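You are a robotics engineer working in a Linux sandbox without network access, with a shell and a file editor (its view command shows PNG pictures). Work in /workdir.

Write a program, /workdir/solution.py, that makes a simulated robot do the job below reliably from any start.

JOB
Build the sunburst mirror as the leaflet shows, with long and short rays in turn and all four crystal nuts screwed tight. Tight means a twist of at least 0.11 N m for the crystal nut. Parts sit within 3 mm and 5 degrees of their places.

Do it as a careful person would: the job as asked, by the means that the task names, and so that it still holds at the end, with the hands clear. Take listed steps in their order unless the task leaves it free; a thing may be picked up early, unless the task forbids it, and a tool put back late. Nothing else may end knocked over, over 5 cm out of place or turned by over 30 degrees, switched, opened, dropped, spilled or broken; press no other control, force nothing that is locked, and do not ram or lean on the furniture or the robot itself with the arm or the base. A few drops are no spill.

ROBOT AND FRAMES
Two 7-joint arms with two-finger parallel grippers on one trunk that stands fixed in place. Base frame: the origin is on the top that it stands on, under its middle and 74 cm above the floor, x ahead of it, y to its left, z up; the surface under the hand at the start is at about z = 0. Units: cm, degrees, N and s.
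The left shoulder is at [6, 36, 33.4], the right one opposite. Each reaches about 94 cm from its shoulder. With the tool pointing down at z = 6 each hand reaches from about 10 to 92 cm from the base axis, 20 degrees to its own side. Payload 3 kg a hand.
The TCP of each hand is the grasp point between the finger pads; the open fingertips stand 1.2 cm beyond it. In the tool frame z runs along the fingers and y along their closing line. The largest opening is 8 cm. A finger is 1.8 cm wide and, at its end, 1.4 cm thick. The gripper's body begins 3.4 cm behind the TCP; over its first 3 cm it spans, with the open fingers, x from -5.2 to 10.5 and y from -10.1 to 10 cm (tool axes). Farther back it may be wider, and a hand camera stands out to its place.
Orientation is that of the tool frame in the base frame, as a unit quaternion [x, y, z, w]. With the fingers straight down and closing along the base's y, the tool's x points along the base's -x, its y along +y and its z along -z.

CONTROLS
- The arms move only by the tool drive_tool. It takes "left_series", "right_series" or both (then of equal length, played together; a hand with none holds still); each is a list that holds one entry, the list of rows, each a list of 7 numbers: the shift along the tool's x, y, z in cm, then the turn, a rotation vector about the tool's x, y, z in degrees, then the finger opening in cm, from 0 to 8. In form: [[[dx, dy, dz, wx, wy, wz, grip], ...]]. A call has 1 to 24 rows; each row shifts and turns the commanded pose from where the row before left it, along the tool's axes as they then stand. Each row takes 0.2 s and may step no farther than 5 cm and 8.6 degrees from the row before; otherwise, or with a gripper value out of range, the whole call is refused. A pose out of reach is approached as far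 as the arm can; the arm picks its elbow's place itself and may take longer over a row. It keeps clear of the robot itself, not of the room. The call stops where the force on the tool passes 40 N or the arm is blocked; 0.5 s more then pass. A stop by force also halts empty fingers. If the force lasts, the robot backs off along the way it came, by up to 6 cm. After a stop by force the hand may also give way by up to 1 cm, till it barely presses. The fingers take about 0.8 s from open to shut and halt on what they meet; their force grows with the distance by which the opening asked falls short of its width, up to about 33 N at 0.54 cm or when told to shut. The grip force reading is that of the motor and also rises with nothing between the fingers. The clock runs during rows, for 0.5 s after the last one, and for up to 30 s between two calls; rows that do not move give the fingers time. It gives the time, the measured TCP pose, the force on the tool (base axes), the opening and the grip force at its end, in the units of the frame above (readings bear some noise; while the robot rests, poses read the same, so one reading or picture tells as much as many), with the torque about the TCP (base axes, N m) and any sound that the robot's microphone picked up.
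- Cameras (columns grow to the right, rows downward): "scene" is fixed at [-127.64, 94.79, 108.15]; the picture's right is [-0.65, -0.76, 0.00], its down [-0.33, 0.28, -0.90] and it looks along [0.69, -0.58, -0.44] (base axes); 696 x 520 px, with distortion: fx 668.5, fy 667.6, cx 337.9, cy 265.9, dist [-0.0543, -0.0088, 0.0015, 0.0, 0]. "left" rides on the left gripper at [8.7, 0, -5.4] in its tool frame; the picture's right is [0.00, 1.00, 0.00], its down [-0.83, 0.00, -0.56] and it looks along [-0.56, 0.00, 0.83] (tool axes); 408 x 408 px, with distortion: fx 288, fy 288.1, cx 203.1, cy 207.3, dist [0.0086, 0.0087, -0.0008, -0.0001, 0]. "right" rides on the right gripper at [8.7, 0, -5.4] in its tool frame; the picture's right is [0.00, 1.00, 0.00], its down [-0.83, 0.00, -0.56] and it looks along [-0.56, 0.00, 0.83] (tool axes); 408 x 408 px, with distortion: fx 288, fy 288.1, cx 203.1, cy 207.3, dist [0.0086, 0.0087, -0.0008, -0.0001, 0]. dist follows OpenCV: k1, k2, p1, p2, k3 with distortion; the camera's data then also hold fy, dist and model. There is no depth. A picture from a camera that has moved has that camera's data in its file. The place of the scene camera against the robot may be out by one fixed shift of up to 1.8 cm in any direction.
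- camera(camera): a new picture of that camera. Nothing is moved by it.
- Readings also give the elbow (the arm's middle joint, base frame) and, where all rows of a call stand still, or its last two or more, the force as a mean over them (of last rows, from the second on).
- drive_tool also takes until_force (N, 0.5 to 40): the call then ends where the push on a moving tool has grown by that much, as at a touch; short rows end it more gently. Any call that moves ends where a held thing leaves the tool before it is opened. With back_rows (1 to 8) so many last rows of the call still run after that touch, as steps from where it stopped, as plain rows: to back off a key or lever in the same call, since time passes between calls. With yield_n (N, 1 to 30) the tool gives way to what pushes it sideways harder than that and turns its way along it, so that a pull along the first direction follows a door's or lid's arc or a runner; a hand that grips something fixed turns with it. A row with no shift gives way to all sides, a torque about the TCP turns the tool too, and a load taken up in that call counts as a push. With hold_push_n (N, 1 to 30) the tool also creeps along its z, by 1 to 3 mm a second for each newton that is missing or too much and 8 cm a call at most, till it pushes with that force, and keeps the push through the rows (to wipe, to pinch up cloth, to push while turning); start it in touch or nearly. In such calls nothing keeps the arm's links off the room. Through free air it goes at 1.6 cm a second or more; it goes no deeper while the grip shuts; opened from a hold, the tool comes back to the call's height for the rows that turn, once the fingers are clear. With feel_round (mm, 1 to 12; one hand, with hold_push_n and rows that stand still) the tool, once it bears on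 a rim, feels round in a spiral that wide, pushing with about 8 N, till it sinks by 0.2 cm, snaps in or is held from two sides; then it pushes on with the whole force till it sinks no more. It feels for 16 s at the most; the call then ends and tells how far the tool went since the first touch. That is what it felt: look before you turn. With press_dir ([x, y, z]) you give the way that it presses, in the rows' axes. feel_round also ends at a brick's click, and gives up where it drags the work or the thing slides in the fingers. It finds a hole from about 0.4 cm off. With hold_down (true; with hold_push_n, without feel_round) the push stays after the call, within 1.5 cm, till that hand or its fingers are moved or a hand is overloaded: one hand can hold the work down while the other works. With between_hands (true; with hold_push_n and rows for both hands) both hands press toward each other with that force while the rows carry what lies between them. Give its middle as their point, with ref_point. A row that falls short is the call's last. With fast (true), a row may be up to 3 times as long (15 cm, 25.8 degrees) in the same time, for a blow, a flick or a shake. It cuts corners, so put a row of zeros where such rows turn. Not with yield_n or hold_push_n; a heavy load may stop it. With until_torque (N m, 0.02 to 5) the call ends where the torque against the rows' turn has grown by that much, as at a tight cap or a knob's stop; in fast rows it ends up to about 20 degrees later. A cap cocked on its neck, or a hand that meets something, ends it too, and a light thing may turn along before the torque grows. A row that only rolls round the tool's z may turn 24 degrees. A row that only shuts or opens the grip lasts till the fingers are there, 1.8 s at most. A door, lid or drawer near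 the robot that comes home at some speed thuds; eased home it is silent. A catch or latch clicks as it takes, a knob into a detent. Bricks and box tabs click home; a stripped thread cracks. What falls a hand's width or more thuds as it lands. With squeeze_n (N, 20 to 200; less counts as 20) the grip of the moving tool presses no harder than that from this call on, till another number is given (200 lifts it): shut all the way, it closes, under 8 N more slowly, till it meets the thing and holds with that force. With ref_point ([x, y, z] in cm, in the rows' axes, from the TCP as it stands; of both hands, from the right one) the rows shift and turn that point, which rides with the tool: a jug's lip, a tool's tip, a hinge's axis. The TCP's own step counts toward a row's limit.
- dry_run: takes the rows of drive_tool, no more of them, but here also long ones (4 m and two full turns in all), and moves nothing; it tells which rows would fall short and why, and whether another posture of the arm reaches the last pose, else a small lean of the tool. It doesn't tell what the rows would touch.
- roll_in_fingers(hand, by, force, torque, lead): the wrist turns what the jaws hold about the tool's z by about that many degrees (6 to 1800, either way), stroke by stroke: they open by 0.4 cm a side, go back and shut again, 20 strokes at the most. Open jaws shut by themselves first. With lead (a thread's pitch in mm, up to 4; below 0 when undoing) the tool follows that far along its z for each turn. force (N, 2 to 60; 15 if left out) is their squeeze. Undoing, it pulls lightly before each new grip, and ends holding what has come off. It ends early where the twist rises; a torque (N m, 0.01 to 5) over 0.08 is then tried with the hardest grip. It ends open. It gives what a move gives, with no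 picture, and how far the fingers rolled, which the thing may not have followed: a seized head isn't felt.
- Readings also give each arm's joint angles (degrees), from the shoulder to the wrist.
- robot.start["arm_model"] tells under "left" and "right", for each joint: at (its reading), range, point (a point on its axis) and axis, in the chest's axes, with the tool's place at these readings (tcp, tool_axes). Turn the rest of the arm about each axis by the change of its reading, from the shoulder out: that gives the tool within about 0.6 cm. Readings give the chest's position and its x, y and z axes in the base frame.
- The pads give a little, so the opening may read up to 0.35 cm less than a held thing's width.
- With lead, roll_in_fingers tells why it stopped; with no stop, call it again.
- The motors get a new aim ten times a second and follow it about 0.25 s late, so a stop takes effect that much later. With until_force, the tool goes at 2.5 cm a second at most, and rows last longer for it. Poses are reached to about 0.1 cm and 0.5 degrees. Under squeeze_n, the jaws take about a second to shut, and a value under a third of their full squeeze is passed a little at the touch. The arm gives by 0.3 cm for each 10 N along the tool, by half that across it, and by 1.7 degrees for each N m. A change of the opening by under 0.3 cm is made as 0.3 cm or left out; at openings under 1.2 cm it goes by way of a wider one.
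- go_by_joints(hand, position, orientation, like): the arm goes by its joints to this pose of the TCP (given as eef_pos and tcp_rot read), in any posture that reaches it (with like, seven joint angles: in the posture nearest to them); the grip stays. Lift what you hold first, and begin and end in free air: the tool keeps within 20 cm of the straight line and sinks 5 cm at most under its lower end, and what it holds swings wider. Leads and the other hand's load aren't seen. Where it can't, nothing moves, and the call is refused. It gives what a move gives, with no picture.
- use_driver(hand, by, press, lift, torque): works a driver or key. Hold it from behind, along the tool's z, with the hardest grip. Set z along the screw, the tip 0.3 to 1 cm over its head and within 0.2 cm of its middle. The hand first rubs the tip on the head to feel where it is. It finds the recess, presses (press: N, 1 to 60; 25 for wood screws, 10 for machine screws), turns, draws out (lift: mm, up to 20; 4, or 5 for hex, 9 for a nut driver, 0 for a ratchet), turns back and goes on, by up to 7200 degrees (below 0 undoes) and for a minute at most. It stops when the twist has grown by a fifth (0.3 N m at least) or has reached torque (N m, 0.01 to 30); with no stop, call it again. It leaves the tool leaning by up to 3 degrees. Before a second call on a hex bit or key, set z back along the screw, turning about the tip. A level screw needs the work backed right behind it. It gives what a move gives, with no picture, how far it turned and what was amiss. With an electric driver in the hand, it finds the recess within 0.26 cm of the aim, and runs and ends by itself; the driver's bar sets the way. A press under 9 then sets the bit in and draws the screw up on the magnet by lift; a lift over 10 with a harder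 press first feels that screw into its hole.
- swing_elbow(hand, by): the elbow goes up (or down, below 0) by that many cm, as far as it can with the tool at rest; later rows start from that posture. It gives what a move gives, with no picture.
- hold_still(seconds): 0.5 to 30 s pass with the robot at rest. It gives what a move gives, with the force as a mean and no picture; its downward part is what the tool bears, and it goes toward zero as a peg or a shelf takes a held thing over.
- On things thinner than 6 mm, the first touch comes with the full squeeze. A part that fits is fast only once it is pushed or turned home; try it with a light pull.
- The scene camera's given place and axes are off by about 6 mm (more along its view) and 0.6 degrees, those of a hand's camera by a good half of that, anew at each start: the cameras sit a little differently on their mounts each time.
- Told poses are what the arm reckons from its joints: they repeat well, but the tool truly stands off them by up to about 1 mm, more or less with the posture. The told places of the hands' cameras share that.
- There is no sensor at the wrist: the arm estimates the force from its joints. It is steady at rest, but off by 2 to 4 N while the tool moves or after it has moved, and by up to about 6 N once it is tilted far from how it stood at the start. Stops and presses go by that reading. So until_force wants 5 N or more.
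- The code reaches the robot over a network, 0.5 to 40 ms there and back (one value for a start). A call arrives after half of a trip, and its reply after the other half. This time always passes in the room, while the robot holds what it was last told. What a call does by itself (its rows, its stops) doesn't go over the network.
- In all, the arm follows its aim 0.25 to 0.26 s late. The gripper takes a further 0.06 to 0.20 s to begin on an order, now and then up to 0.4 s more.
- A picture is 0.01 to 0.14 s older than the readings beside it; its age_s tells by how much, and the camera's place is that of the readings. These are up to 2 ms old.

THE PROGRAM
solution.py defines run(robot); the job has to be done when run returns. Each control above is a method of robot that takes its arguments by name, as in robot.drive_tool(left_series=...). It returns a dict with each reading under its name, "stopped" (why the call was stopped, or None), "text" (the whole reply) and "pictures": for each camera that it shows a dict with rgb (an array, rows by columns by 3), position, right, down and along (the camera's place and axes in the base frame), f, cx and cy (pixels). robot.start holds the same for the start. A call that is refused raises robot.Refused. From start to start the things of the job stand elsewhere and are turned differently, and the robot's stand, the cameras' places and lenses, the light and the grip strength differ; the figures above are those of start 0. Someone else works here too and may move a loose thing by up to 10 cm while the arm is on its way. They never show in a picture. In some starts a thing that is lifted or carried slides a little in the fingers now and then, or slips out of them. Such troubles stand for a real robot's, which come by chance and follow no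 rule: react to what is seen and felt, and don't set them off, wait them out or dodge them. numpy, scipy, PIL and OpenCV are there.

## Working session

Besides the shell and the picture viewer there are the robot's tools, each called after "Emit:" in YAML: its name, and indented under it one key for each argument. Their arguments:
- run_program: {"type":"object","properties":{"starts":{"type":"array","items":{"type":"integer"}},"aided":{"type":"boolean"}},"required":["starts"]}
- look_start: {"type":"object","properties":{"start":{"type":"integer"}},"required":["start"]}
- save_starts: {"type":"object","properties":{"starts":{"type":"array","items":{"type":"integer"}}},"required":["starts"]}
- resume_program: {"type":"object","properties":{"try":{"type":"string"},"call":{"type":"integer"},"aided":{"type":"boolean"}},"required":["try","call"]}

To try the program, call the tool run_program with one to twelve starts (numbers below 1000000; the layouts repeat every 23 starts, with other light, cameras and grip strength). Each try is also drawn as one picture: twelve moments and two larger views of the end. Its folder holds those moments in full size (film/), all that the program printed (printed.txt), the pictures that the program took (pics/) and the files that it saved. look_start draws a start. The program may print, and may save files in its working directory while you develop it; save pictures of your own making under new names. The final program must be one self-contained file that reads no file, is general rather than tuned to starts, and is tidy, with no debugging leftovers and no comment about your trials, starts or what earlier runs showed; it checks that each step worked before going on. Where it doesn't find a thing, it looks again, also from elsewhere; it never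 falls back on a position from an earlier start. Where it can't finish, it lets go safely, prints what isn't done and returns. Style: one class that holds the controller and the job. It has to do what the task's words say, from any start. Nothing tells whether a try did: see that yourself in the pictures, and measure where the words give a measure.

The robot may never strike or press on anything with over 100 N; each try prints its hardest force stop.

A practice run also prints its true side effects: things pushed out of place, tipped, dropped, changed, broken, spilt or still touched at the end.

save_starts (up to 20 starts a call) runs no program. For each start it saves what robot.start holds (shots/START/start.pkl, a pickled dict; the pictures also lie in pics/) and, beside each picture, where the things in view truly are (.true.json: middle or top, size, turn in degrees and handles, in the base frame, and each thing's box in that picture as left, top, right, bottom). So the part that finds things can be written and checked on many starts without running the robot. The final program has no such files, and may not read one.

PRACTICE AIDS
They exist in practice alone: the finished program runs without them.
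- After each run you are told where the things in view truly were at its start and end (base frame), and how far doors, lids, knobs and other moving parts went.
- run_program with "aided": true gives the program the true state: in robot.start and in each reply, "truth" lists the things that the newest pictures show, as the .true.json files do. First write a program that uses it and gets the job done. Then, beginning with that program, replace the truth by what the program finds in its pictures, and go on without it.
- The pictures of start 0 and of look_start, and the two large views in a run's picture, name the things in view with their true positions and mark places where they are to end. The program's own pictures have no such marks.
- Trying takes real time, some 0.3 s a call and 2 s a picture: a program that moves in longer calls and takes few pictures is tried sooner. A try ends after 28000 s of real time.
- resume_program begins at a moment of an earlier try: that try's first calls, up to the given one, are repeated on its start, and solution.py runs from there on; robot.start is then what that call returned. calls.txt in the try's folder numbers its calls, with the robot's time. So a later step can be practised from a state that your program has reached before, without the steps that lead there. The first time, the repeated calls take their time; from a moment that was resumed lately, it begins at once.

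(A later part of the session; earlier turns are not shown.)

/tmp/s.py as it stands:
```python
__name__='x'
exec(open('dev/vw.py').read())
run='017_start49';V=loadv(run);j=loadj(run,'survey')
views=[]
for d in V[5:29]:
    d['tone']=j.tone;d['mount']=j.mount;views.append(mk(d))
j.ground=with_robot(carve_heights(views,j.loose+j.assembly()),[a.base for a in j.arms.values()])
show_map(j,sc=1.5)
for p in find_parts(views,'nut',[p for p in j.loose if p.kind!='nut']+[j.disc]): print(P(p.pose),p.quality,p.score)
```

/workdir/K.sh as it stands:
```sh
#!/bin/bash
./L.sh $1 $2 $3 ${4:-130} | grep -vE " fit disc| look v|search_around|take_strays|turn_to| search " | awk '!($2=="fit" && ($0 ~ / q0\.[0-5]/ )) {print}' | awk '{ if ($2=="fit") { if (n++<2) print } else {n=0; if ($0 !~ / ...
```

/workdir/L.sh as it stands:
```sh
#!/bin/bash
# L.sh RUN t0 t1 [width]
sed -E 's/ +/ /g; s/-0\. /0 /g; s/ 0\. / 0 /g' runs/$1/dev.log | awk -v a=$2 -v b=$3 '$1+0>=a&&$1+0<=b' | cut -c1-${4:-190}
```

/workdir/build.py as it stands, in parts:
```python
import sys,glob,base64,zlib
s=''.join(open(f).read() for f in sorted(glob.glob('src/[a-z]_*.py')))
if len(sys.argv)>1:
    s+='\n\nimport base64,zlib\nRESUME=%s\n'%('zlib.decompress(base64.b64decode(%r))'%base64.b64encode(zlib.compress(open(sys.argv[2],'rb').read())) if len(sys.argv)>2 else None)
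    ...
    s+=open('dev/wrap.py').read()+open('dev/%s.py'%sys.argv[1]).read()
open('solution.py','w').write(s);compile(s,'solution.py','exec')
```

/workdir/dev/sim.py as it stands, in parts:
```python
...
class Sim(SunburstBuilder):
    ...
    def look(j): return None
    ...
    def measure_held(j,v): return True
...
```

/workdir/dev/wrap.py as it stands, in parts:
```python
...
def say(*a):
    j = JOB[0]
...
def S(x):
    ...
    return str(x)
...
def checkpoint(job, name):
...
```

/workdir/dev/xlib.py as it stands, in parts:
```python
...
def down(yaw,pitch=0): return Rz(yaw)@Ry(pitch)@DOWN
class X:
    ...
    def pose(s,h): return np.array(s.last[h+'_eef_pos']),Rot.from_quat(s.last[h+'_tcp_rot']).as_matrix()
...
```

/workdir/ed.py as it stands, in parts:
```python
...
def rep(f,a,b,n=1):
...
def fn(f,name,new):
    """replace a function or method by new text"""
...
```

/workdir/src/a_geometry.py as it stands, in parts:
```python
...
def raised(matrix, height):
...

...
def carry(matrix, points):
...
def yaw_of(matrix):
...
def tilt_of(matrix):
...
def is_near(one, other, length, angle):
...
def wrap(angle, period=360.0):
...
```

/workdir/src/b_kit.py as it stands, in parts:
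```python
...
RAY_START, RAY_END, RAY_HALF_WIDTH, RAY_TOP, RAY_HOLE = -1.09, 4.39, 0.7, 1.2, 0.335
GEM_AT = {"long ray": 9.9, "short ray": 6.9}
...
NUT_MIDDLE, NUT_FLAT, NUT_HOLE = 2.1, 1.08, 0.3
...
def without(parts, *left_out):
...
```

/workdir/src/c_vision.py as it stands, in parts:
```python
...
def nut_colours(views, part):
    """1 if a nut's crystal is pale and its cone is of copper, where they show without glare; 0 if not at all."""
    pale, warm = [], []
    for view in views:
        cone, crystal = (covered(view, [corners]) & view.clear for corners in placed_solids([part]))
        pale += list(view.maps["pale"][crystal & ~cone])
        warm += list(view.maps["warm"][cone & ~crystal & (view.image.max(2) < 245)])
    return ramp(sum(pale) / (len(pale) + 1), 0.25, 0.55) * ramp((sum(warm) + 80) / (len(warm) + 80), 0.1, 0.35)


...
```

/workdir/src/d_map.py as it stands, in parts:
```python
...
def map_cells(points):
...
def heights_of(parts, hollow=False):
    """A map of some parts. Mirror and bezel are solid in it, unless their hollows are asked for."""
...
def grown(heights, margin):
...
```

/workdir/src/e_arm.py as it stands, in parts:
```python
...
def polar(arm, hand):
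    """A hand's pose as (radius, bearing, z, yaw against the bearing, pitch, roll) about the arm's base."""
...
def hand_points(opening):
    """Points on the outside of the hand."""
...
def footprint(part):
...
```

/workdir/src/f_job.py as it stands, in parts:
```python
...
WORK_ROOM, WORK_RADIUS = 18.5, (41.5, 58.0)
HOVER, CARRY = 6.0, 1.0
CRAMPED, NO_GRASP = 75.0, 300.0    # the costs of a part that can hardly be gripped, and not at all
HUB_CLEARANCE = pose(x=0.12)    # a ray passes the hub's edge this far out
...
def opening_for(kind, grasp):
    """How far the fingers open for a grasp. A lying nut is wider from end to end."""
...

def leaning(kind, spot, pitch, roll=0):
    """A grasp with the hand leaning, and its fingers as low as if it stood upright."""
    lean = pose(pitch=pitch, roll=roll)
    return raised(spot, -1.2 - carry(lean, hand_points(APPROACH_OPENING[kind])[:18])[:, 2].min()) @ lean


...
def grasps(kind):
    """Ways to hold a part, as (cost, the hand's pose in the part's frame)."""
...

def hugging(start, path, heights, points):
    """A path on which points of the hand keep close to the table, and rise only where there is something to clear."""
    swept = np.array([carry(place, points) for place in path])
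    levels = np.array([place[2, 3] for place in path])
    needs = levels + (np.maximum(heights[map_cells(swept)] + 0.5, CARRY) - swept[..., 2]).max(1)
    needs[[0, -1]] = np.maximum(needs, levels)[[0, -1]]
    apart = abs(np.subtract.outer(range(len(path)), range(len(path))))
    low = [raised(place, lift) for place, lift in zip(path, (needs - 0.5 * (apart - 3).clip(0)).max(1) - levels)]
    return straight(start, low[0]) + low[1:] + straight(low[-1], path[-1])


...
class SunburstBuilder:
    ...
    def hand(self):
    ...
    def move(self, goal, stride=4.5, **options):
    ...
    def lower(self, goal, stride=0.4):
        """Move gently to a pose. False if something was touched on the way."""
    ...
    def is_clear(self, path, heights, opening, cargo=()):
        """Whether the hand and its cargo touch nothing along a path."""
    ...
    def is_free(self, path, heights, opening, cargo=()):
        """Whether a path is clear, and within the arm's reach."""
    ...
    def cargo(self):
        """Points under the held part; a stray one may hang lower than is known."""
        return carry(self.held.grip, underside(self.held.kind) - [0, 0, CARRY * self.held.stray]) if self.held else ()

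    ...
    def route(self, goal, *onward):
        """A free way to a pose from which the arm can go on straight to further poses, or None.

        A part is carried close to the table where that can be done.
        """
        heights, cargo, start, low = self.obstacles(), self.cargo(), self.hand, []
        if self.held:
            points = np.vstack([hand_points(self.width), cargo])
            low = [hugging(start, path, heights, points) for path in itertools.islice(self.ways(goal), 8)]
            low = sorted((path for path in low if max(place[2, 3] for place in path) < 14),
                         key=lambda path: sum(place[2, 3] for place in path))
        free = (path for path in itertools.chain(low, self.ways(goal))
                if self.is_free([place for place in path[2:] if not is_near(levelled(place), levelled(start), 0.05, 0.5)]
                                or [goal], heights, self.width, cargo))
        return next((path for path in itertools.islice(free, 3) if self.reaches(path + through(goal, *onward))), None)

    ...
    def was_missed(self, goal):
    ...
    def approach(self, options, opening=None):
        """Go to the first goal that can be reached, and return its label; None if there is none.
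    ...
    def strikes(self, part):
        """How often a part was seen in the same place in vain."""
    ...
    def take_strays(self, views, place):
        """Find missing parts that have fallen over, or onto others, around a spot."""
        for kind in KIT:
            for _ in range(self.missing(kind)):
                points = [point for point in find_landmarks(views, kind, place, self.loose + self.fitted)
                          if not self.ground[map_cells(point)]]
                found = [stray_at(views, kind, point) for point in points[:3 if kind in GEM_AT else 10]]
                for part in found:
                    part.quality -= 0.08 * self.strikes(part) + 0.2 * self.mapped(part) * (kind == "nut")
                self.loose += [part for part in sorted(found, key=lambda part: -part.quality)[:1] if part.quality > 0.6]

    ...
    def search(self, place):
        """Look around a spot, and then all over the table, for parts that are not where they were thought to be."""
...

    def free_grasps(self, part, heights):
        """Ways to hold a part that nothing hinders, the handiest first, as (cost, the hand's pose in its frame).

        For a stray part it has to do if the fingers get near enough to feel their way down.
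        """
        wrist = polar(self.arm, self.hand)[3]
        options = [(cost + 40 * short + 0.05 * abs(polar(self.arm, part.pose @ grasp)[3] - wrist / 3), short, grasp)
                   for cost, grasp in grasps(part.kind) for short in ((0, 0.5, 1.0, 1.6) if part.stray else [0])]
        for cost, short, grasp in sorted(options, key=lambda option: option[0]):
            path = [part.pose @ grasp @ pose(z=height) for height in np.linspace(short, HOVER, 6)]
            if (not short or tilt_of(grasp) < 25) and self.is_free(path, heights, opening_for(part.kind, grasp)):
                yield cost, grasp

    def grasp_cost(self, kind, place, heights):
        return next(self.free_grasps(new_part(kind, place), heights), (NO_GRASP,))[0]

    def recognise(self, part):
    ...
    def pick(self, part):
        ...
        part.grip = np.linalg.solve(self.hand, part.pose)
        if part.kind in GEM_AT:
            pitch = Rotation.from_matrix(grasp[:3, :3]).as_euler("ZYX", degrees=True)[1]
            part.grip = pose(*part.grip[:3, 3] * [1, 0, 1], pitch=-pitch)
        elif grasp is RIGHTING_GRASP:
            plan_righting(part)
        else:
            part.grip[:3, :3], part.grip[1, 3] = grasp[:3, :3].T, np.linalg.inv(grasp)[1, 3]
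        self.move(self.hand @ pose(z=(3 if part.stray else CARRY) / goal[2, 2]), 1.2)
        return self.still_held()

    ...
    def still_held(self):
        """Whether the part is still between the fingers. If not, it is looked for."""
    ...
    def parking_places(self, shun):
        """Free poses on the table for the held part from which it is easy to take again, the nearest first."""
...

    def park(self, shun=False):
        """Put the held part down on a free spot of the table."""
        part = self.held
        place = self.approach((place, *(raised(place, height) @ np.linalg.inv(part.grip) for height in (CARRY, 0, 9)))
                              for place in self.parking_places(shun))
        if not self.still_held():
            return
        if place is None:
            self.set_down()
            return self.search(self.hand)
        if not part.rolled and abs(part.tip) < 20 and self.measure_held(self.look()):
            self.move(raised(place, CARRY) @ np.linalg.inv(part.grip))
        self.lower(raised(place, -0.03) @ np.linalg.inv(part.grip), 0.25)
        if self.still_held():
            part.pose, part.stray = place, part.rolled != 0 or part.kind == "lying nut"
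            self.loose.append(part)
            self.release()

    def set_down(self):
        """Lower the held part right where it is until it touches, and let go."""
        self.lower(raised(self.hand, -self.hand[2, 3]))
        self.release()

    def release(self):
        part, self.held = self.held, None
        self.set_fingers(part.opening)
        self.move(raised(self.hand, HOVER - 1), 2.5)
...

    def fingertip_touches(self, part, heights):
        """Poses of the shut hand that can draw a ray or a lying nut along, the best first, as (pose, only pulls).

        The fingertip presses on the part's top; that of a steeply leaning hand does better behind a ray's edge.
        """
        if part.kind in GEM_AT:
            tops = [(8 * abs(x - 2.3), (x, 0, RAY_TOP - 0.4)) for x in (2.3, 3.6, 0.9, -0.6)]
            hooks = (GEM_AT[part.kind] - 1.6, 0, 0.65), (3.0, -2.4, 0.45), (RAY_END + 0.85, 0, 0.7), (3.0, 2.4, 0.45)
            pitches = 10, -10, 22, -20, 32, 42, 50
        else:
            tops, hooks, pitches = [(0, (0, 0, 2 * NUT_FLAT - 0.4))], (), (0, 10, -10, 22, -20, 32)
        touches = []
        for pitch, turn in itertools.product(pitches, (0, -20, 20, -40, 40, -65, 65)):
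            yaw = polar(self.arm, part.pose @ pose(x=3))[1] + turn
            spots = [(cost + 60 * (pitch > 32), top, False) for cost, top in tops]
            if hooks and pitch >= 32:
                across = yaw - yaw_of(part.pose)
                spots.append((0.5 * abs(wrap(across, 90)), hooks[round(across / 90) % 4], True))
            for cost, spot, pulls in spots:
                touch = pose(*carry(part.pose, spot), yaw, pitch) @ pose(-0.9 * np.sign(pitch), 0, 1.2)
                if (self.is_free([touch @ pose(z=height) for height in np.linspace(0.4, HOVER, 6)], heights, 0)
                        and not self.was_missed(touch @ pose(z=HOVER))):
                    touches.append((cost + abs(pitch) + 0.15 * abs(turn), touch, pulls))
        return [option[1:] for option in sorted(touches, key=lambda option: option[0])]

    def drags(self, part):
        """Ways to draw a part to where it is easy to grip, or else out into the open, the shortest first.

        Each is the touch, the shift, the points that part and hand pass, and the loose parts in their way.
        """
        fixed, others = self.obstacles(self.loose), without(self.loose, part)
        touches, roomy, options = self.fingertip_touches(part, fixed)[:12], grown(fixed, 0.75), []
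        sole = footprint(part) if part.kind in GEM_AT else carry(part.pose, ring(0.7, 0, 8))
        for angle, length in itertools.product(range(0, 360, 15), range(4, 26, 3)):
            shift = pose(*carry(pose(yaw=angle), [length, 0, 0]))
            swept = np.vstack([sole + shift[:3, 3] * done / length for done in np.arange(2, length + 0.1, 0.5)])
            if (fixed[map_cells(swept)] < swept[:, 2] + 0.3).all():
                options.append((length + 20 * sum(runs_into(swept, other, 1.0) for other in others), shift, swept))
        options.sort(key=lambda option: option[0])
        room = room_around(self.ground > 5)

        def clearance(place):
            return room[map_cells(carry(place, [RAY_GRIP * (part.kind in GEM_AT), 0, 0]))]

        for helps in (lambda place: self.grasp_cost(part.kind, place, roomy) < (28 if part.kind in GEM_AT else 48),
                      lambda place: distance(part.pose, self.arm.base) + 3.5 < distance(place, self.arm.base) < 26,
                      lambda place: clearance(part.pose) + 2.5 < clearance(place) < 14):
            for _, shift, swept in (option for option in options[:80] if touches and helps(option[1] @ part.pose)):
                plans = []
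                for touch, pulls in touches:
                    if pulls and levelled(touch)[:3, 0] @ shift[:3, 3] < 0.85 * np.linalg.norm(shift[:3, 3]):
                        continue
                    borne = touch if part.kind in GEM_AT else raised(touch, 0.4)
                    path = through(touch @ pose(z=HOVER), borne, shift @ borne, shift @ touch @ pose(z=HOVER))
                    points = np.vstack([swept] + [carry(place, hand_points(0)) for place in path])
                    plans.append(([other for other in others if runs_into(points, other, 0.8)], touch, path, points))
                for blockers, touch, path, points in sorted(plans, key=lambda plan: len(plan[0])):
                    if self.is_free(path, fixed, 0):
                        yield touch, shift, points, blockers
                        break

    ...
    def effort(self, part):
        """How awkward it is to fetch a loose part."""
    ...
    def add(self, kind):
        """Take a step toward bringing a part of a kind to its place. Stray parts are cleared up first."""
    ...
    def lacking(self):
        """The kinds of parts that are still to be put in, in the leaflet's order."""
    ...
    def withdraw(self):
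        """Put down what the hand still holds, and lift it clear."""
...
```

```bash
cd /workdir && cat > /tmp/e.py <<'EOF'
import sys;sys.path.insert(0,'.')
from ed import *
rep('c','(view.image.max(2) < 245)','(view.image.max(2) < 225)')
rep('f','HOVER, CARRY = 6.0, 1.0\n','HOVER = 6.0\n')
rep('f','''def leaning(kind, spot, pitch, roll=0):''','''def carry_height(kind):
    """How high a part is carried: clear of a ray that someone has moved, but a nut lower, as it topples in a fall."""
    return 1.0 if kind.endswith("nut") else RAY_TOP + 0.35


def leaning(kind, spot, pitch, roll=0):''')
rep('f','def hugging(start, path, heights, points):','def hugging(start, path, heights, points, least):')
rep('f','heights[map_cells(swept)] + 0.5, CARRY)','heights[map_cells(swept)] + 0.5, least)')
rep('f','[0, 0, CARRY * self.held.stray]','[0, 0, 1.0 * self.held.stray]')
rep('f','''            points = np.vstack([hand_points(self.width), cargo])
            low = [hugging(start, path, heights, points) for''','''            points, least = np.vstack([hand_points(self.width), cargo]), carry_height(self.held.kind)
            low = [hugging(start, path, heights, points, least) for''')
rep('f','(3 if part.stray else CARRY) / goal[2, 2]','(3 if part.stray else carry_height(part.kind)) / goal[2, 2]')
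fn('f','park','''
    def park(self, shun=False):
        """Put the held part down on a free spot of the table. If something is felt there, it goes elsewhere."""
        part, hover = self.held, carry_height(self.held.kind)
        place = self.approach((place, *(raised(place, height) @ np.linalg.inv(part.grip) for height in (hover, 0, 9)))
                              for place in self.parking_places(shun))
        if not self.still_held():
            return
        if place is None:
            self.set_down()
            return self.search(self.hand)
        measured = not part.rolled and abs(part.tip) < 20 and self.measure_held(self.look())
        goal = raised(place, -0.03) @ np.linalg.inv(part.grip)
        if measured:
            self.move(raised(goal, hover))
        self.lower(goal, 0.25)
        if not self.still_held():
            return
        part.pose = place
        if measured and not part.stray and self.hand[2, 3] > goal[2, 3] + 0.5:
            self.move(raised(self.hand, 1), 1.2)
            return self.park(shun | (grown(heights_of([part]), 6) > 0))
        part.stray = part.rolled != 0 or part.kind == "lying nut"
        self.loose.append(part)
        self.release()
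''')
rep('f','''        options = [(cost + 40 * short + 0.05 * abs(polar(self.arm, part.pose @ grasp)[3] - wrist / 3), short, grasp)
                   for cost, grasp in grasps(part.kind) for short in ((0, 0.5, 1.0, 1.6) if part.stray else [0])]''',
'''        lies_low = part.kind in GEM_AT and footprint(part)[:, 2].max() < 0.6
        options = [(cost + 40 * short + 0.05 * abs(polar(self.arm, part.pose @ grasp)[3] - wrist / 3), short, grasp)
                   for cost, grasp in grasps(part.kind)
                   for short in ((0,) if not part.stray else (0, 0.5) if lies_low else (0, 0.5, 1.0, 1.6))]''')
rep('f','0.08 * self.strikes(part) + 0.2','0.08 * min(self.strikes(part), 3) + 0.2')
fn('f','fingertip_touches','''
    def fingertip_touches(self, part, heights):
        """Poses of the shut hand that can draw a ray or a lying nut along, the best first, as (pose, only pulls).

        The fingertip presses on the part's top, if possible on no other; that of a steeply leaning hand does better
        behind a ray's edge.
        """
        if part.kind in GEM_AT:
            tops = [(8 * abs(x - 2.3) + 25 * abs(aside), (x, 0, RAY_TOP - 0.4), aside)
                    for x in (2.3, 3.6, 0.9, -0.6) for aside in (0, 1.1, -1.1)]
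            hooks = (GEM_AT[part.kind] - 1.6, 0, 0.65), (3.0, -2.4, 0.45), (RAY_END + 0.85, 0, 0.7), (3.0, 2.4, 0.45)
            pitches = 10, -10, 22, -20, 32, 42, 50
        else:
            tops, hooks, pitches = [(0, (0, 0, 2 * NUT_FLAT - 0.4), 0)], (), (0, 10, -10, 22, -20, 32)
        touches, others = [], heights_of(without(self.loose, part))
        for pitch, turn in itertools.product(pitches, (0, -20, 20, -40, 40, -65, 65)):
            yaw = polar(self.arm, part.pose @ pose(x=3))[1] + turn
            spots = [(cost + 60 * (pitch > 32), top, aside, False) for cost, top, aside in tops]
            if hooks and pitch >= 32:
                across = yaw - yaw_of(part.pose)
                spots.append((0.5 * abs(wrap(across, 90)), hooks[round(across / 90) % 4], 0, True))
            for cost, spot, aside, pulls in spots:
                touch = pose(*carry(part.pose, spot), yaw, pitch) @ pose(-0.9 * np.sign(pitch), aside, 1.2)
                if (self.is_free([touch @ pose(z=height) for height in np.linspace(0.4, HOVER, 6)], heights, 0)
                        and not self.was_missed(touch @ pose(z=HOVER))):
                    shared = not self.is_clear([raised(touch, 0.55)], others, 0)
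                    touches.append((cost + abs(pitch) + 0.15 * abs(turn) + 60 * shared, touch, pulls))
        return [option[1:] for option in sorted(touches, key=lambda option: option[0])]
''')
EOF
python /tmp/e.py && grep -n "CARRY" src/*.py dev/*.py | head; sed -n 1,60p dev/sim.py; ls runs/036_start221 | head -20; grep -n "^12[5-9]\|^ *12[5-9]" runs/036_start221/calls.txt | cut -c1-150
```

```text
"""kinematic test of the planner on the surveyed maps, with random moves of parts"""
exec(open('dev/off.py').read())
import traceback,collections
class Fake:
    def __init__(s,st): s.start=st;s.Refused=KeyError
    def dry_run(s,**k): return dict(text='every row is in reach')
class Sim(SunburstBuilder):
    def sethand(j,T):
        j.reading=dict(j.reading,stopped=None);j.reading[j.side+'_eef_pos']=T[:3,3];j.reading[j.side+'_tcp_rot']=Rotation.from_matrix((T@HAND_TO_TOOL)[:3,:3]).as_quat()
        q=solve_joints(j.arm,T)
        if q is not None: j.reading[j.side+'_joint angles']=q
        else: j.ev['noik']+=1
    def call(j,c,**k):
        if c=='drive_tool':
            T=j.hand@HAND_TO_TOOL
            for r in k[j.side+'_series'][0]: T=T@nudge(r[:6])
            j.sethand(T@HAND_TO_TOOL);j.reading[j.side+'_width']=max(j.opening,j.w if j.opening==0 else 0)
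            if j.held: j.top=max(j.top,j.hand[2,3])
    def look(j): return None
    def track(j,v,p): return True
    def track_disc(j,v): return True
    def measure_held(j,v): return True
    def is_seated(j,*a): return True
    def turn_nut(j,*a): return True
    def take_stock(j,*a): pass
    def jump(j,g): j.sethand(g);return True
    def find_disc(j): assert j.look_down_on(j.disc.pose,22) is None
    def relocate(j,p): j.ev['reloc']+=1
    def draw_out(j,r,t,s):
        ok=super().draw_out(r,t,s);j.ev['drag%d/%.1f'%(polar(j.arm,t)[4],t[2,3])]+=ok;return ok
    def pick(j,p):
        if j.rng.uniform()<j.pm and not hasattr(p,'moved'):
            p.moved=1;H=j.obstacles([p])
            for _ in range(50):
                T=pose(*carry(pose(yaw=j.rng.uniform(0,360)),[j.rng.uniform(4,10),0,0]))@p.pose
                if not grown(H,.5)[map_cells(carry(T,underside(p.kind)))].any(): p.pose=T;j.ev['moved']+=1;break
        j.w=np.mean(HELD_WIDTHS[p.kind][0]);j.last=p;return super().pick(p)
    def park(j,*a): j.ev['park']+=1;return super().park(*a)
    def clear_away(j,*a): j.ev['clear']+=1;return super().clear_away(*a)
    def slide_disc(j): j.w=.45;j.ev['slide']+=1;super().slide_disc();j.disc.pose=pose(*j.spot[:2,3],0,yaw_of(j.disc.pose))
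    def follow(j,path):
        if j.held:
            z=max(p[2,3] for p in path)
            j.ev['high']+=z>12;j.zs+=[carry(p,j.cargo())[:,2].min() for p in path]
        return super().follow(path)
def make(s,seed=0,pm=0):
    H,parts,hand=pickle.load(open(f'v/map{s}.pkl','rb'));st=pickle.load(open(f'shots/{s}/start.pkl','rb'))
    j=Sim(Fake(st));j.side=hand;j.ev=collections.Counter();j.rng=np.random.default_rng(seed*100+s);j.pm=pm;j.w=0;j.zs=[];j.top=0
    P=map_points();H=H.copy();H[(np.hypot(P[...,0]+2,P[...,1])<10.6)&(P[...,0]>-7)]=0
    if hand=='left': H[(P[...,0]>-1)&(P[...,0]<30)&(P[...,1]<-6)&(P[...,1]>-45)&(np.hypot(P[...,0]-6,P[...,1]+36)>9)&((P[...,0]>5)|(P[...,1]>-27))]=0
    j.ground=with_robot(H,[a.base for a in j.arms.values()])
    parts=[new_part(p.kind,p.pose) for p in parts];j.disc=[p for p in parts if p.kind=='disc'][0];j.loose=[p for p in parts if p.kind!='disc']
    j.sethand(from_polar(j.arm,36,0,31,0,27));return j
if __name__=='__main__':
  seed,pm=int(sys.argv[1]),float(sys.argv[2])
  for s in map(int,sys.argv[3:]):
    j=make(s,seed,pm);t=time.time();msg='ok'
    try:
        j.place_disc()
        for _ in range(80):
calls.txt
dev.log
film
film.png
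pics
printed.txt
solution.py
state_end_387.pkl
state_last_385.pkl
views00.pkl
views01.pkl
125:125 164.3 s drive_tool
126:126 165.7 s drive_tool
127:127 174.6 s drive_tool
128:128 182.8 s drive_tool
129:129 185.1 s drive_tool
```

```bash
cd /workdir && cat > /tmp/e.py <<'EOF'
import sys;sys.path.insert(0,'.')
from ed import *
rep('f','''                if (self.is_free([touch @ pose(z=height) for height in np.linspace(0.4, HOVER, 6)], heights, 0)
                        and not self.was_missed(touch @ pose(z=HOVER))):
                    shared = not self.is_clear([raised(touch, 0.55)], others, 0)
                    touches.append((cost + abs(pitch) + 0.15 * abs(turn) + 60 * shared, touch, pulls))
        return [option[1:] for option in sorted(touches, key=lambda option: option[0])]
''','''                shared = not self.is_clear([raised(touch, 0.55)], others, 0)
                touches.append((cost + abs(pitch) + 0.15 * abs(turn) + 60 * shared, touch, pulls))
        for _, touch, pulls in sorted(touches, key=lambda option: option[0]):
            if (self.is_free([touch @ pose(z=height) for height in np.linspace(0.4, HOVER, 6)], heights, 0)
                    and not self.was_missed(touch @ pose(z=HOVER))):
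                yield touch, pulls
''')
rep('f','''        touches, roomy, options = self.fingertip_touches(part, fixed)[:12], grown(fixed, 0.75), []
''','''        touches, roomy, options = list(itertools.islice(self.fingertip_touches(part, fixed), 12)), grown(fixed, 0.75), []
''')
EOF
python /tmp/e.py; cat dev/m9.py; tail -5 runs/036_start221/calls.txt; tail -12 runs/036_start221/dev.log | cut -c1-170
```

```text
for n in ('unwind','back_off'): trace(n)
def main(j):
    print('q',np.round(j.joints),P(j.hand))
    print('rise',j.rise(),np.round(j.joints),P(j.hand))
439 551.3 s drive_tool
440 551.3 s camera
441 557.6 s dry_run
442 559.3 s drive_tool
443 561.9 s go_by_joints
    ~~~~~~~~~~~~~^^^^^^
  File "solution.py", line 1647, in relocate
    self.search(part.pose)
    ~~~~~~~~~~~^^^^^^^^^^^
  File "solution.py", line 2238, in g
    try: r = f(self, *a, **k)
             ~^^^^^^^^^^^^^^^
  File "solution.py", line 1547, in search
    raise RuntimeError(f"a {next(filter(self.missing, KIT))} was not found")
RuntimeError: a short ray was not found

 561.9 CHECKPOINT end 387
```

```bash
cd /workdir && cat > dev/m9.py <<'EOF'
def main(j):
    j.mirages=[];j.missed=[];t0=j.reading['time']
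    try:
        j.search(pose(14.4,-0.9,0))
        for _ in range(14):
            say('STRAYS',[S(p) for p in j.loose if p.stray or j.effort(p)>=NO_GRASP])
            if not any(p.stray or j.effort(p)>=NO_GRASP for p in j.loose) or j.reading['time']>t0+700: break
            j.add(j.lacking()[0])
    finally:
        checkpoint(j,'last');j.withdraw()
EOF
python build.py m9 runs/036_start221/state_end_387.pkl; tail -3 runs/036_start222/calls.txt; ls runs/036_start222/state*; ./K.sh 036_start222 1195 1260 150 | head -30
```

```text
1153 1674.6 s dry_run
1154 1676.5 s drive_tool
1155 1678.9 s go_by_joints
runs/036_start222/state_end_1013.pkl
runs/036_start222/state_last_1011.pkl
1219.2 .714 roll_ (17.55,9.96,5.57 y114.5 t0.6) w3.16 F [0.0, 0.4, -0.1] T 0.14 q [ 22 20 140 -21 -24] | fingers rolled: 360.0 strokes: 4
1220.1 <turn_nut False cpu0
1222.4 check_seated nut(17.58,10.14,4.00 y-176.3 t0.2)
1222.4 fit nut q0.84 n64 d [ 0.02 -0.09 0 0.01 0 -0.03] (17.47,10.06,2.61 y-175.7 t0.0) 
1222.4 add nut
1222.4 pick nut(32.89,-11.98,0.00 y0.6 t0.0)
1225.0 recognise nut(32.89,-11.98,0.00 y0.6 t0.0)
1225.0 dismiss nut(32.89,-11.98,0.00 y0.6 t0.0)
1236.3 fit nut q0.69 n135 d [-0.06 -0.02 -0.81 0.35 -0.36 -2.33] (32.95,-11.99,0.27 y-2.3 t0.5) 
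1236.3 fit nut q0.62 n136 d [ 0.01 -0.01 -0.79 0.16 -0.05 0.83] (33.03,-11.97,0.29 y30.8 t0.2) 
1236.3 <search None cpu10
1236.3 <dismiss None cpu10
1236.3 <recognise False cpu11
1236.3 <pick False cpu11
1236.3 <add None cpu11
1236.3 add nut
1236.3 pick lying nut(25.91,5.65,0.86 y73.1 t0.0)
1236.3 free_up lying nut(25.91,5.65,0.86 y73.1 t0.0)
1236.3 <free_up False cpu0
1247.2 free_up lying nut(25.91,5.65,0.86 y73.1 t0.0)
1247.2 <free_up False cpu0
1247.2 dismiss lying nut(25.91,5.65,0.86 y73.1 t0.0)
1258.8 fit lying nut q0.64 n162 d [-0.16 -0.19 0.16 0.22 -0.33 0.69] (29.30,16.82,0.86 y45.7 t20.3) 
1258.8 fit lying nut q0.60 n201 d [ 0.1 -0.16 -0.04 0.46 -1.38 -5.1 ] (32.06,8.33,1.12 y-20.5 t21.4) 
1258.8 find_disc
```

Emit:
resume_program:
  try: "036_start221"
  call: 443

```text
start 221: the program ran to its end; ended at 940 s after 287 calls; force stops 0; side effects: none; picture: runs/037_start221/film.png
truly, at the start (base frame, cm): backing disc middle [28.0, -36.4, 1.7], turned -123.0 degrees; long gold ray middle [8.9, -10.6, 0.6], turned 88.0 degrees; short silver ray middle [25.3, -6.2, 0.6], turned 79.0 degrees; long gold ray middle [15.5, -8.6, 0.6], turned 120.0 degrees; long gold ray middle [49.3, -13.2, 0.6], turned 116.0 degrees; short silver ray middle [38.6, -11.5, 0.6], turned 89.0 degrees; long gold ray middle [15.1, -61.2, 0.6], turned -71.0 degrees; short silver ray middle [21.8, -58.4, 0.6], turned -76.0 degrees; long gold ray middle [27.7, -58.0, 0.6], turned -89.0 degrees; short silver ray middle [32.7, -57.4, 0.6], turned -88.0 degrees; long gold ray middle [36.8, -60.7, 0.6], turned -95.0 degrees; short silver ray middle [42.8, -61.5, 0.6], turned -103.0 degrees; gold-rimmed mirror middle [37.7, -77.8, 0.8], turned -120.0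 degrees; copper bezel middle [28.3, 13.7, 0.8], turned -60.0 degrees; crystal nut middle [13.2, -71.9, 1.6], turned -106.0 degrees; crystal nut middle [20.3, -72.0, 1.6], turned -108.0 degrees
truly, at the end (base frame, cm): backing disc middle [50.8, -0.8, 1.7], turned -138.0 degrees; long gold ray middle [8.9, -10.6, 0.6], turned 88.0 degrees; short silver ray middle [19.1, -0.2, 0.6], turned 70.0 degrees; long gold ray middle [23.3, -5.1, 0.6], turned 44.0 degrees; short silver ray middle [14.2, 3.3, 0.6], turned 75.0 degrees; long gold ray middle [27.9, -2.8, 0.6], turned 79.0 degrees; short silver ray middle [31.1, -13.2, 0.6], turned 92.0 degrees; long gold ray middle [15.1, -61.2, 0.6], turned -71.0 degrees; short silver ray middle [21.8, -58.4, 0.6], turned -76.0 degrees; long gold ray middle [27.7, -58.0, 0.6], turned -89.0 degrees; short silver ray middle [32.7, -57.4, 0.6], turned -88.0 degrees; long gold ray middle [36.8, -60.7, 0.6], turned -95.0 degrees; short silver ray middle [42.8, -61.5, 0.6], turned -103.0 degrees; gold-rimmed mirror middle [37.7, -77.8, 0.8], turned -120.0 degrees; copper bezel middle [28.3, 13.7, 0.8], turned -60.0 degrees; crystal nut middle [13.2, -71.9, 1.6], turned -106.0 degrees
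t 939.5 fitted 0 cpu 101
```

```bash
cd /workdir && ./K.sh 037_start221 500 1000 170 | grep -v " fit \| drive " | head -70
```

```text
 571.0 STRAYS ['short ray(43.46,-58.26,0.00 y-103.0 t0.0)', 'short ray(16.17,-0.52,0.00 y74.0 t0.0)', 'short ray(13.31,0.15,0.00 y74.7 t0.0)', 'short ray(14.47,-0.91,0.22
 571.0 add long ray
 571.0 pick short ray(14.47,-0.91,0.22 y74.4 t1.9)
 578.6 free_up short ray(14.47,-0.91,0.22 y74.4 t1.9)
 578.6 clear_away [long ray(18.10,-12.97,0.00 y120.0 t0.0) short ray(16.17,-0.52,0.00 y74.0 t0.0) short ray(13.31,0.15,0.00 y74.7 t0.0)] arr short ray(14.47,-0.91,0.22 y7
 578.6 pick long ray(18.10,-12.97,0.00 y120.0 t0.0)
 582.0 recognise long ray(18.10,-12.97,0.00 y120.0 t0.0)
 582.0 <recognise True cpu0
 582.0 close_on long ray(17.90,-12.69,0.00 y120.2 t0.0) (3.05,0.00,1.66 y0.0 t12.0)
 587.3 park arr
 590.3 measure_held v4
 595.6 <pick False cpu1
 595.6 STRAYS ['short ray(43.46,-58.26,0.00 y-103.0 t0.0)', 'short ray(16.17,-0.52,0.00 y74.0 t0.0)', 'short ray(13.31,0.15,0.00 y74.7 t0.0)', 'short ray(14.47,-0.91,0.22
 595.6 add long ray
 595.6 pick short ray(14.47,-0.91,0.22 y74.4 t1.9)
 595.6 free_up short ray(14.47,-0.91,0.22 y74.4 t1.9)
 595.6 clear_away [short ray(16.17,-0.52,0.00 y74.0 t0.0) short ray(13.31,0.15,0.00 y74.7 t0.0)] arr short ray(14.47,-0.91,0.22 y74.4 t1.9)
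 595.6 free_up short ray(16.17,-0.52,0.00 y74.0 t0.0) short ray(14.47,-0.91,0.22 y74.4 t1.9)
 595.6 clear_away [short ray(13.31,0.15,0.00 y74.7 t0.0) short ray(14.47,-0.91,0.22 y74.4 t1.9)] arr short ray(16.17,-0.52,0.00 y74.0 t0.0) short ray(14.47,-0.91,0.22 y74
 595.6 <clear_away False cpu0
 595.6 clear_away [short ray(14.47,-0.91,0.22 y74.4 t1.9)] arr short ray(16.17,-0.52,0.00 y74.0 t0.0) short ray(14.47,-0.91,0.22 y74.4 t1.9)
 595.6 <clear_away False cpu0
 595.6 clear_away [short ray(14.47,-0.91,0.22 y74.4 t1.9)] arr short ray(16.17,-0.52,0.00 y74.0 t0.0) short ray(14.47,-0.91,0.22 y74.4 t1.9)
 595.6 <clear_away False cpu0
 595.6 clear_away [short ray(14.47,-0.91,0.22 y74.4 t1.9)] arr short ray(16.17,-0.52,0.00 y74.0 t0.0) short ray(14.47,-0.91,0.22 y74.4 t1.9)
 595.6 <clear_away False cpu0
 595.6 <free_up False cpu1
 595.6 <clear_away False cpu2
 595.6 clear_away [short ray(16.17,-0.52,0.00 y74.0 t0.0) short ray(13.31,0.15,0.00 y74.7 t0.0)] arr short ray(14.47,-0.91,0.22 y74.4 t1.9)
 595.6 free_up short ray(16.17,-0.52,0.00 y74.0 t0.0) short ray(14.47,-0.91,0.22 y74.4 t1.9)
 595.6 clear_away [short ray(13.31,0.15,0.00 y74.7 t0.0) short ray(14.47,-0.91,0.22 y74.4 t1.9)] arr short ray(16.17,-0.52,0.00 y74.0 t0.0) short ray(14.47,-0.91,0.22 y74
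 595.6 <clear_away False cpu0
 595.6 clear_away [short ray(14.47,-0.91,0.22 y74.4 t1.9)] arr short ray(16.17,-0.52,0.00 y74.0 t0.0) short ray(14.47,-0.91,0.22 y74.4 t1.9)
 595.6 <clear_away False cpu0
 595.6 clear_away [short ray(14.47,-0.91,0.22 y74.4 t1.9)] arr short ray(16.17,-0.52,0.00 y74.0 t0.0) short ray(14.47,-0.91,0.22 y74.4 t1.9)
 595.6 <clear_away False cpu0
 595.6 clear_away [short ray(14.47,-0.91,0.22 y74.4 t1.9)] arr short ray(16.17,-0.52,0.00 y74.0 t0.0) short ray(14.47,-0.91,0.22 y74.4 t1.9)
 595.6 <clear_away False cpu0
 595.6 <free_up False cpu1
 595.6 <clear_away False cpu2
 595.6 clear_away [short ray(16.17,-0.52,0.00 y74.0 t0.0) short ray(13.31,0.15,0.00 y74.7 t0.0)] arr short ray(14.47,-0.91,0.22 y74.4 t1.9)
 595.6 free_up short ray(16.17,-0.52,0.00 y74.0 t0.0) short ray(14.47,-0.91,0.22 y74.4 t1.9)
 595.6 clear_away [short ray(13.31,0.15,0.00 y74.7 t0.0) short ray(14.47,-0.91,0.22 y74.4 t1.9)] arr short ray(16.17,-0.52,0.00 y74.0 t0.0) short ray(14.47,-0.91,0.22 y74
 595.6 <clear_away False cpu0
 595.6 clear_away [short ray(14.47,-0.91,0.22 y74.4 t1.9)] arr short ray(16.17,-0.52,0.00 y74.0 t0.0) short ray(14.47,-0.91,0.22 y74.4 t1.9)
 595.6 <clear_away False cpu0
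 595.6 clear_away [short ray(14.47,-0.91,0.22 y74.4 t1.9)] arr short ray(16.17,-0.52,0.00 y74.0 t0.0) short ray(14.47,-0.91,0.22 y74.4 t1.9)
 595.6 <clear_away False cpu0
 595.6 clear_away [short ray(14.47,-0.91,0.22 y74.4 t1.9)] arr short ray(16.17,-0.52,0.00 y74.0 t0.0) short ray(14.47,-0.91,0.22 y74.4 t1.9)
 595.6 <clear_away False cpu0
 595.6 <free_up False cpu1
 595.6 <clear_away False cpu2
 595.6 clear_away [short ray(16.17,-0.52,0.00 y74.0 t0.0) short ray(13.31,0.15,0.00 y74.7 t0.0)] arr short ray(14.47,-0.91,0.22 y74.4 t1.9)
 595.6 free_up short ray(16.17,-0.52,0.00 y74.0 t0.0) short ray(14.47,-0.91,0.22 y74.4 t1.9)
 595.6 clear_away [short ray(13.31,0.15,0.00 y74.7 t0.0) short ray(14.47,-0.91,0.22 y74.4 t1.9)] arr short ray(16.17,-0.52,0.00 y74.0 t0.0) short ray(14.47,-0.91,0.22 y74
 595.6 <clear_away False cpu0
 595.6 clear_away [short ray(14.47,-0.91,0.22 y74.4 t1.9)] arr short ray(16.17,-0.52,0.00 y74.0 t0.0) short ray(14.47,-0.91,0.22 y74.4 t1.9)
 595.6 <clear_away False cpu0
 595.6 clear_away [short ray(14.47,-0.91,0.22 y74.4 t1.9)] arr short ray(16.17,-0.52,0.00 y74.0 t0.0) short ray(14.47,-0.91,0.22 y74.4 t1.9)
 595.6 <clear_away False cpu0
 595.6 clear_away [short ray(14.47,-0.91,0.22 y74.4 t1.9)] arr short ray(16.17,-0.52,0.00 y74.0 t0.0) short ray(14.47,-0.91,0.22 y74.4 t1.9)
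 595.6 <clear_away False cpu0
 595.6 <free_up False cpu1
 595.6 <clear_away False cpu2
 595.6 clear_away [short ray(16.17,-0.52,0.00 y74.0 t0.0) short ray(13.31,0.15,0.00 y74.7 t0.0)] arr short ray(14.47,-0.91,0.22 y74.4 t1.9)
 595.6 free_up short ray(16.17,-0.52,0.00 y74.0 t0.0) short ray(14.47,-0.91,0.22 y74.4 t1.9)
 595.6 clear_away [short ray(13.31,0.15,0.00 y74.7 t0.0) short ray(14.47,-0.91,0.22 y74.4 t1.9)] arr short ray(16.17,-0.52,0.00 y74.0 t0.0) short ray(14.47,-0.91,0.22 y74
 595.6 <clear_away False cpu0
 595.6 clear_away [short ray(14.47,-0.91,0.22 y74.4 t1.9)] arr short ray(16.17,-0.52,0.00 y74.0 t0.0) short ray(14.47,-0.91,0.22 y74.4 t1.9)
 595.6 <clear_away False cpu0
```

```bash
cd /workdir && ./K.sh 037_start221 595 1000 130 | grep -E " pick |draw_out|park|put_in|dismiss|close_on|roll_over" | grep -v "<pick"| head -70; grep STRAYS runs/037_start221/dev.log | tail -1
```

```text
 595.6 pick short ray(14.47,-0.91,0.22 y74.4 t1.9)
 595.6 draw_out short ray(14.47,-0.91,0.22 y74.4 t1.9) (15.62,0.91,2.29 y141.3 t10.0) (4.00,0.00,0.00 y0.0 t0.0)
 639.7 <draw_out True cpu11
 639.7 pick short ray(18.42,-0.83,0.05 y74.6 t0.1)
 653.8 close_on short ray(18.39,-0.85,0.06 y74.5 t0.5) (3.05,0.00,2.05 y0.0 t13.0)
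 660.4 <close_on False cpu0
 661.5 dismiss short ray(18.39,-0.85,0.06 y74.5 t0.5)
 671.4 pick short ray(19.91,-0.56,0.07 y74.3 t0.6)
 680.3 close_on short ray(19.46,-0.81,0.28 y74.5 t3.1) (3.05,0.00,2.05 y0.0 t13.0)
 686.2 <close_on False cpu0
 687.3 dismiss short ray(19.46,-0.81,0.28 y74.5 t3.1)
 697.5 pick short ray(19.86,-1.17,0.04 y74.8 t0.2)
 706.8 close_on short ray(19.97,-1.07,0.08 y75.1 t0.8) (3.05,0.00,2.20 y0.0 t17.6)
 712.7 <close_on False cpu0
 713.8 dismiss short ray(19.97,-1.07,0.08 y75.1 t0.8)
 723.5 pick short ray(21.02,-0.82,0.03 y73.8 t0.3)
 732.5 close_on short ray(20.68,-0.90,0.04 y65.7 t2.5) (3.05,0.00,2.05 y0.0 t13.0)
 739.3 <close_on False cpu0
 740.4 dismiss short ray(20.68,-0.90,0.04 y65.7 t2.5)
 750.5 pick short ray(23.06,-1.51,0.19 y61.0 t1.5)
 759.1 close_on short ray(23.05,-1.45,0.05 y60.8 t0.7) (3.05,0.00,2.05 y0.0 t13.0)
 765.8 <close_on False cpu0
 766.9 dismiss short ray(23.05,-1.45,0.05 y60.8 t0.7)
 776.5 pick short ray(23.04,-1.47,0.15 y60.7 t1.9)
 785.1 close_on short ray(23.06,-1.43,0.10 y60.6 t0.5) (3.05,0.00,2.20 y0.0 t17.6)
 792.2 <close_on False cpu0
 793.3 dismiss short ray(23.06,-1.43,0.10 y60.6 t0.5)
 803.2 pick short ray(21.20,-1.60,0.11 y67.5 t1.6)
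 812.4 close_on short ray(21.14,-1.61,0.16 y67.2 t0.9) (3.05,0.00,2.20 y0.0 t17.6)
 818.7 <close_on False cpu0
 819.9 dismiss short ray(21.14,-1.61,0.16 y67.2 t0.9)
 829.9 pick short ray(22.10,-1.09,0.04 y64.6 t0.6)
 838.6 dismiss short ray(22.10,-1.09,0.04 y64.6 t0.6)
 848.5 pick short ray(21.89,-1.81,0.12 y66.7 t0.3)
 858.0 close_on short ray(21.86,-1.85,0.11 y66.6 t0.7) (3.05,0.00,2.05 y0.0 t13.0)
 864.1 <close_on False cpu0
 865.2 dismiss short ray(21.86,-1.85,0.11 y66.6 t0.7)
 874.7 pick short ray(24.83,-1.64,0.18 y56.0 t1.1)
 883.5 close_on short ray(24.87,-1.60,0.11 y56.1 t0.9) (3.05,0.00,2.20 y0.0 t17.6)
 889.4 <close_on False cpu0
 890.5 dismiss short ray(24.87,-1.60,0.11 y56.1 t0.9)
 900.1 pick short ray(21.88,-1.74,0.09 y63.4 t0.6)
 908.5 close_on short ray(21.99,-1.63,0.07 y63.4 t0.8) (3.05,0.00,2.20 y0.0 t17.6)
 914.4 put_in
 914.4 park
 921.7 pick short ray(23.88,-1.60,0.03 y66.8 t0.4)
 923.3 close_on short ray(24.34,-1.70,-0.03 y67.7 t1.6) (3.05,0.00,2.20 y0.0 t17.6)
 929.2 put_in
 929.2 park
 921.7 STRAYS ['short ray(43.46,-58.26,0.00 y-103.0 t0.0)', 'short ray(23.88,-1.60,0.03 y66.8 t0.4)']
```

```bash
cd /workdir && cat > /tmp/e.py <<'EOF'
import sys;sys.path.insert(0,'.')
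from ed import *
fn('f','free_grasps','''
    def free_grasps(self, part, heights):
        """Ways to hold a part that nothing hinders, the handiest first, as (cost, the hand's pose in its frame).

        For a stray part it has to do if the fingers get near enough to feel their way down. With a ray that lies low,
        both still have to reach its sides.
        """
        wrist, lies_low = polar(self.arm, self.hand)[3], part.kind in GEM_AT and footprint(part)[:, 2].mean() < 0.45
        options = [(cost + 40 * short + 0.05 * abs(polar(self.arm, part.pose @ grasp)[3] - wrist / 3), short, grasp)
                   for cost, grasp in grasps(part.kind) for short in ((0, 0.5, 1.0, 1.6) if part.stray else [0])
                   if not (lies_low and short + 3.8 * abs(grasp[2, 1]) > 1.05)]
        for cost, short, grasp in sorted(options, key=lambda option: option[0]):
            path = [part.pose @ grasp @ pose(z=height) for height in np.linspace(short, HOVER, 6)]
            if (not short or tilt_of(grasp) < 25) and self.is_free(path, heights, opening_for(part.kind, grasp)):
                yield cost, grasp
''')
rep('f','''the best first, as (pose, only pulls).

        The fingertip presses on the part's top, if possible on no other; that of a steeply leaning hand does better
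        behind a ray's edge.
''','''the best first.

        Each is (pose, whether it only pulls, whether it touches other parts too). The fingertip presses on the part's
        top; that of a steeply leaning hand does better behind a ray's edge.
''')
rep('f','60 * shared, touch, pulls))','60 * shared, touch, pulls, shared))')
rep('f','for _, touch, pulls in sorted(touches','for _, touch, pulls, shared in sorted(touches')
rep('f','yield touch, pulls\n','yield touch, pulls, shared\n')
rep('f','for touch, pulls in touches:','for touch, pulls, shared in touches:')
rep('f','''[carry(place, hand_points(0)) for place in path])''','''[carry(place, hand_points(0)) for place in path
                                                  if shared or not is_near(place, borne, 2, 1)])''')
EOF
python /tmp/e.py; python build.py m9 runs/036_start221/state_end_387.pkl
```

```text
(no output)
```

Emit:
resume_program:
  try: "036_start221"
  call: 443

```text
start 221: the program ran to its end; ended at 976 s after 301 calls; force stops 0; side effects: none; picture: runs/038_start221/film.png
truly, at the start (base frame, cm): backing disc middle [28.0, -36.4, 1.7], turned -123.0 degrees; long gold ray middle [8.9, -10.6, 0.6], turned 88.0 degrees; short silver ray middle [25.3, -6.2, 0.6], turned 79.0 degrees; long gold ray middle [15.5, -8.6, 0.6], turned 120.0 degrees; long gold ray middle [49.3, -13.2, 0.6], turned 116.0 degrees; short silver ray middle [38.6, -11.5, 0.6], turned 89.0 degrees; long gold ray middle [15.1, -61.2, 0.6], turned -71.0 degrees; short silver ray middle [21.8, -58.4, 0.6], turned -76.0 degrees; long gold ray middle [27.7, -58.0, 0.6], turned -89.0 degrees; short silver ray middle [32.7, -57.4, 0.6], turned -88.0 degrees; long gold ray middle [36.8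, -60.7, 0.6], turned -95.0 degrees; short silver ray middle [42.8, -61.5, 0.6], turned -103.0 degrees; gold-rimmed mirror middle [37.7, -77.8, 0.8], turned -120.0 degrees; copper bezel middle [28.3, 13.7, 0.8], turned -60.0 degrees; crystal nut middle [13.2, -71.9, 1.6], turned -106.0 degrees; crystal nut middle [20.3, -72.0, 1.6], turned -108.0 degrees
truly, at the end (base frame, cm): backing disc middle [50.5, -0.9, 1.7], turned -139.0 degrees; long gold ray middle [47.3, -10.5, 1.2], turned -108.0 degrees; short silver ray middle [18.7, 4.2, 0.6], turned 75.0 degrees; long gold ray middle [60.3, 1.1, 1.2], turned 11.0 degrees; short silver ray middle [26.2, -1.4, 0.6], turned 60.0 degrees; long gold ray middle [53.8, 8.6, 1.2], turned 71.0 degrees; short silver ray middle [21.2, 2.8, 0.6], turned 75.0 degrees; long gold ray middle [40.7, -3.0, 1.2], turned -169.0 degrees; short silver ray middle [56.9, 4.8, 1.2], turned 42.0 degrees; long gold ray middle [43.9, 6.6, 1.2], turned 131.0 degrees; short silver ray middle [58.6, -3.7, 1.2], turned -20.0 degrees; long gold ray middle [57.1, -8.5, 1.2], turned -49.0 degrees; short silver ray middle [42.8, -61.5, 0.6], turned -103.0 degrees; gold-rimmed mirror middle [37.7, -77.8, 0.8], turned -120.0 degrees; copper bezel middle [28.3, 13.7, 0.8], turned -60.0 degrees; crystal nut middle [13.2, -71.9, 1.6], turned -106.0 degrees
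t 975.6 fitted 8 cpu 28
```

```bash
cd /workdir && ./K.sh 038_start221 560 1000 130 | grep -E " pick |draw_out|park|dismiss|<close_on|roll_over" | grep -v "<pick"| head -40; grep STRAYS runs/038_start221/dev.log | tail -1
```

```text
 571.1 pick short ray(14.46,-0.92,0.26 y74.3 t1.7)
 578.5 pick long ray(18.10,-12.97,0.00 y120.0 t0.0)
 586.8 park arr
 595.1 pick short ray(14.46,-0.92,0.26 y74.3 t1.7)
 595.1 draw_out short ray(16.17,-0.52,0.00 y74.0 t0.0) (17.72,3.32,2.14 y34.0 t10.0) (4.00,0.00,0.00 y0.0 t0.0)
 614.0 pick short ray(14.46,-0.92,0.26 y74.3 t1.7)
 616.4 draw_out short ray(14.46,-0.92,0.26 y74.3 t1.7) (14.78,1.09,2.44 y36.3 t22.0) (3.46,2.00,0.00 y0.0 t0.0)
 637.9 pick long ray(19.56,-8.19,0.00 y64.0 t0.0)
 659.7 pick long ray(26.76,-7.51,0.00 y81.0 t0.0)
 679.4 pick long ray(37.03,-55.99,0.00 y-95.5 t0.0)
 713.7 pick long ray(27.53,-53.20,0.00 y-89.9 t0.0)
 750.1 pick long ray(13.37,-56.51,0.00 y-71.3 t0.0)
 770.8 park
 780.0 pick long ray(34.26,-48.59,0.00 y-24.0 t0.0)
 802.9 pick long ray(8.74,-15.44,0.00 y87.1 t0.0)
 831.5 park
 842.8 pick long ray(21.23,-7.35,0.00 y62.0 t0.0)
 881.2 pick short ray(32.49,-54.13,0.00 y-88.9 t0.0)
 919.4 pick short ray(20.89,-55.10,0.00 y-76.7 t0.0)
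 955.2 pick short ray(13.31,0.15,0.00 y74.7 t0.0)
 964.0 park
 955.2 STRAYS ['short ray(43.46,-58.26,0.00 y-103.0 t0.0)', 'short ray(20.30,-0.36,0.00 y75.2 t0.0)', 'short ray(17.75,1.09,0.00 y74.6 t0.0)']
```

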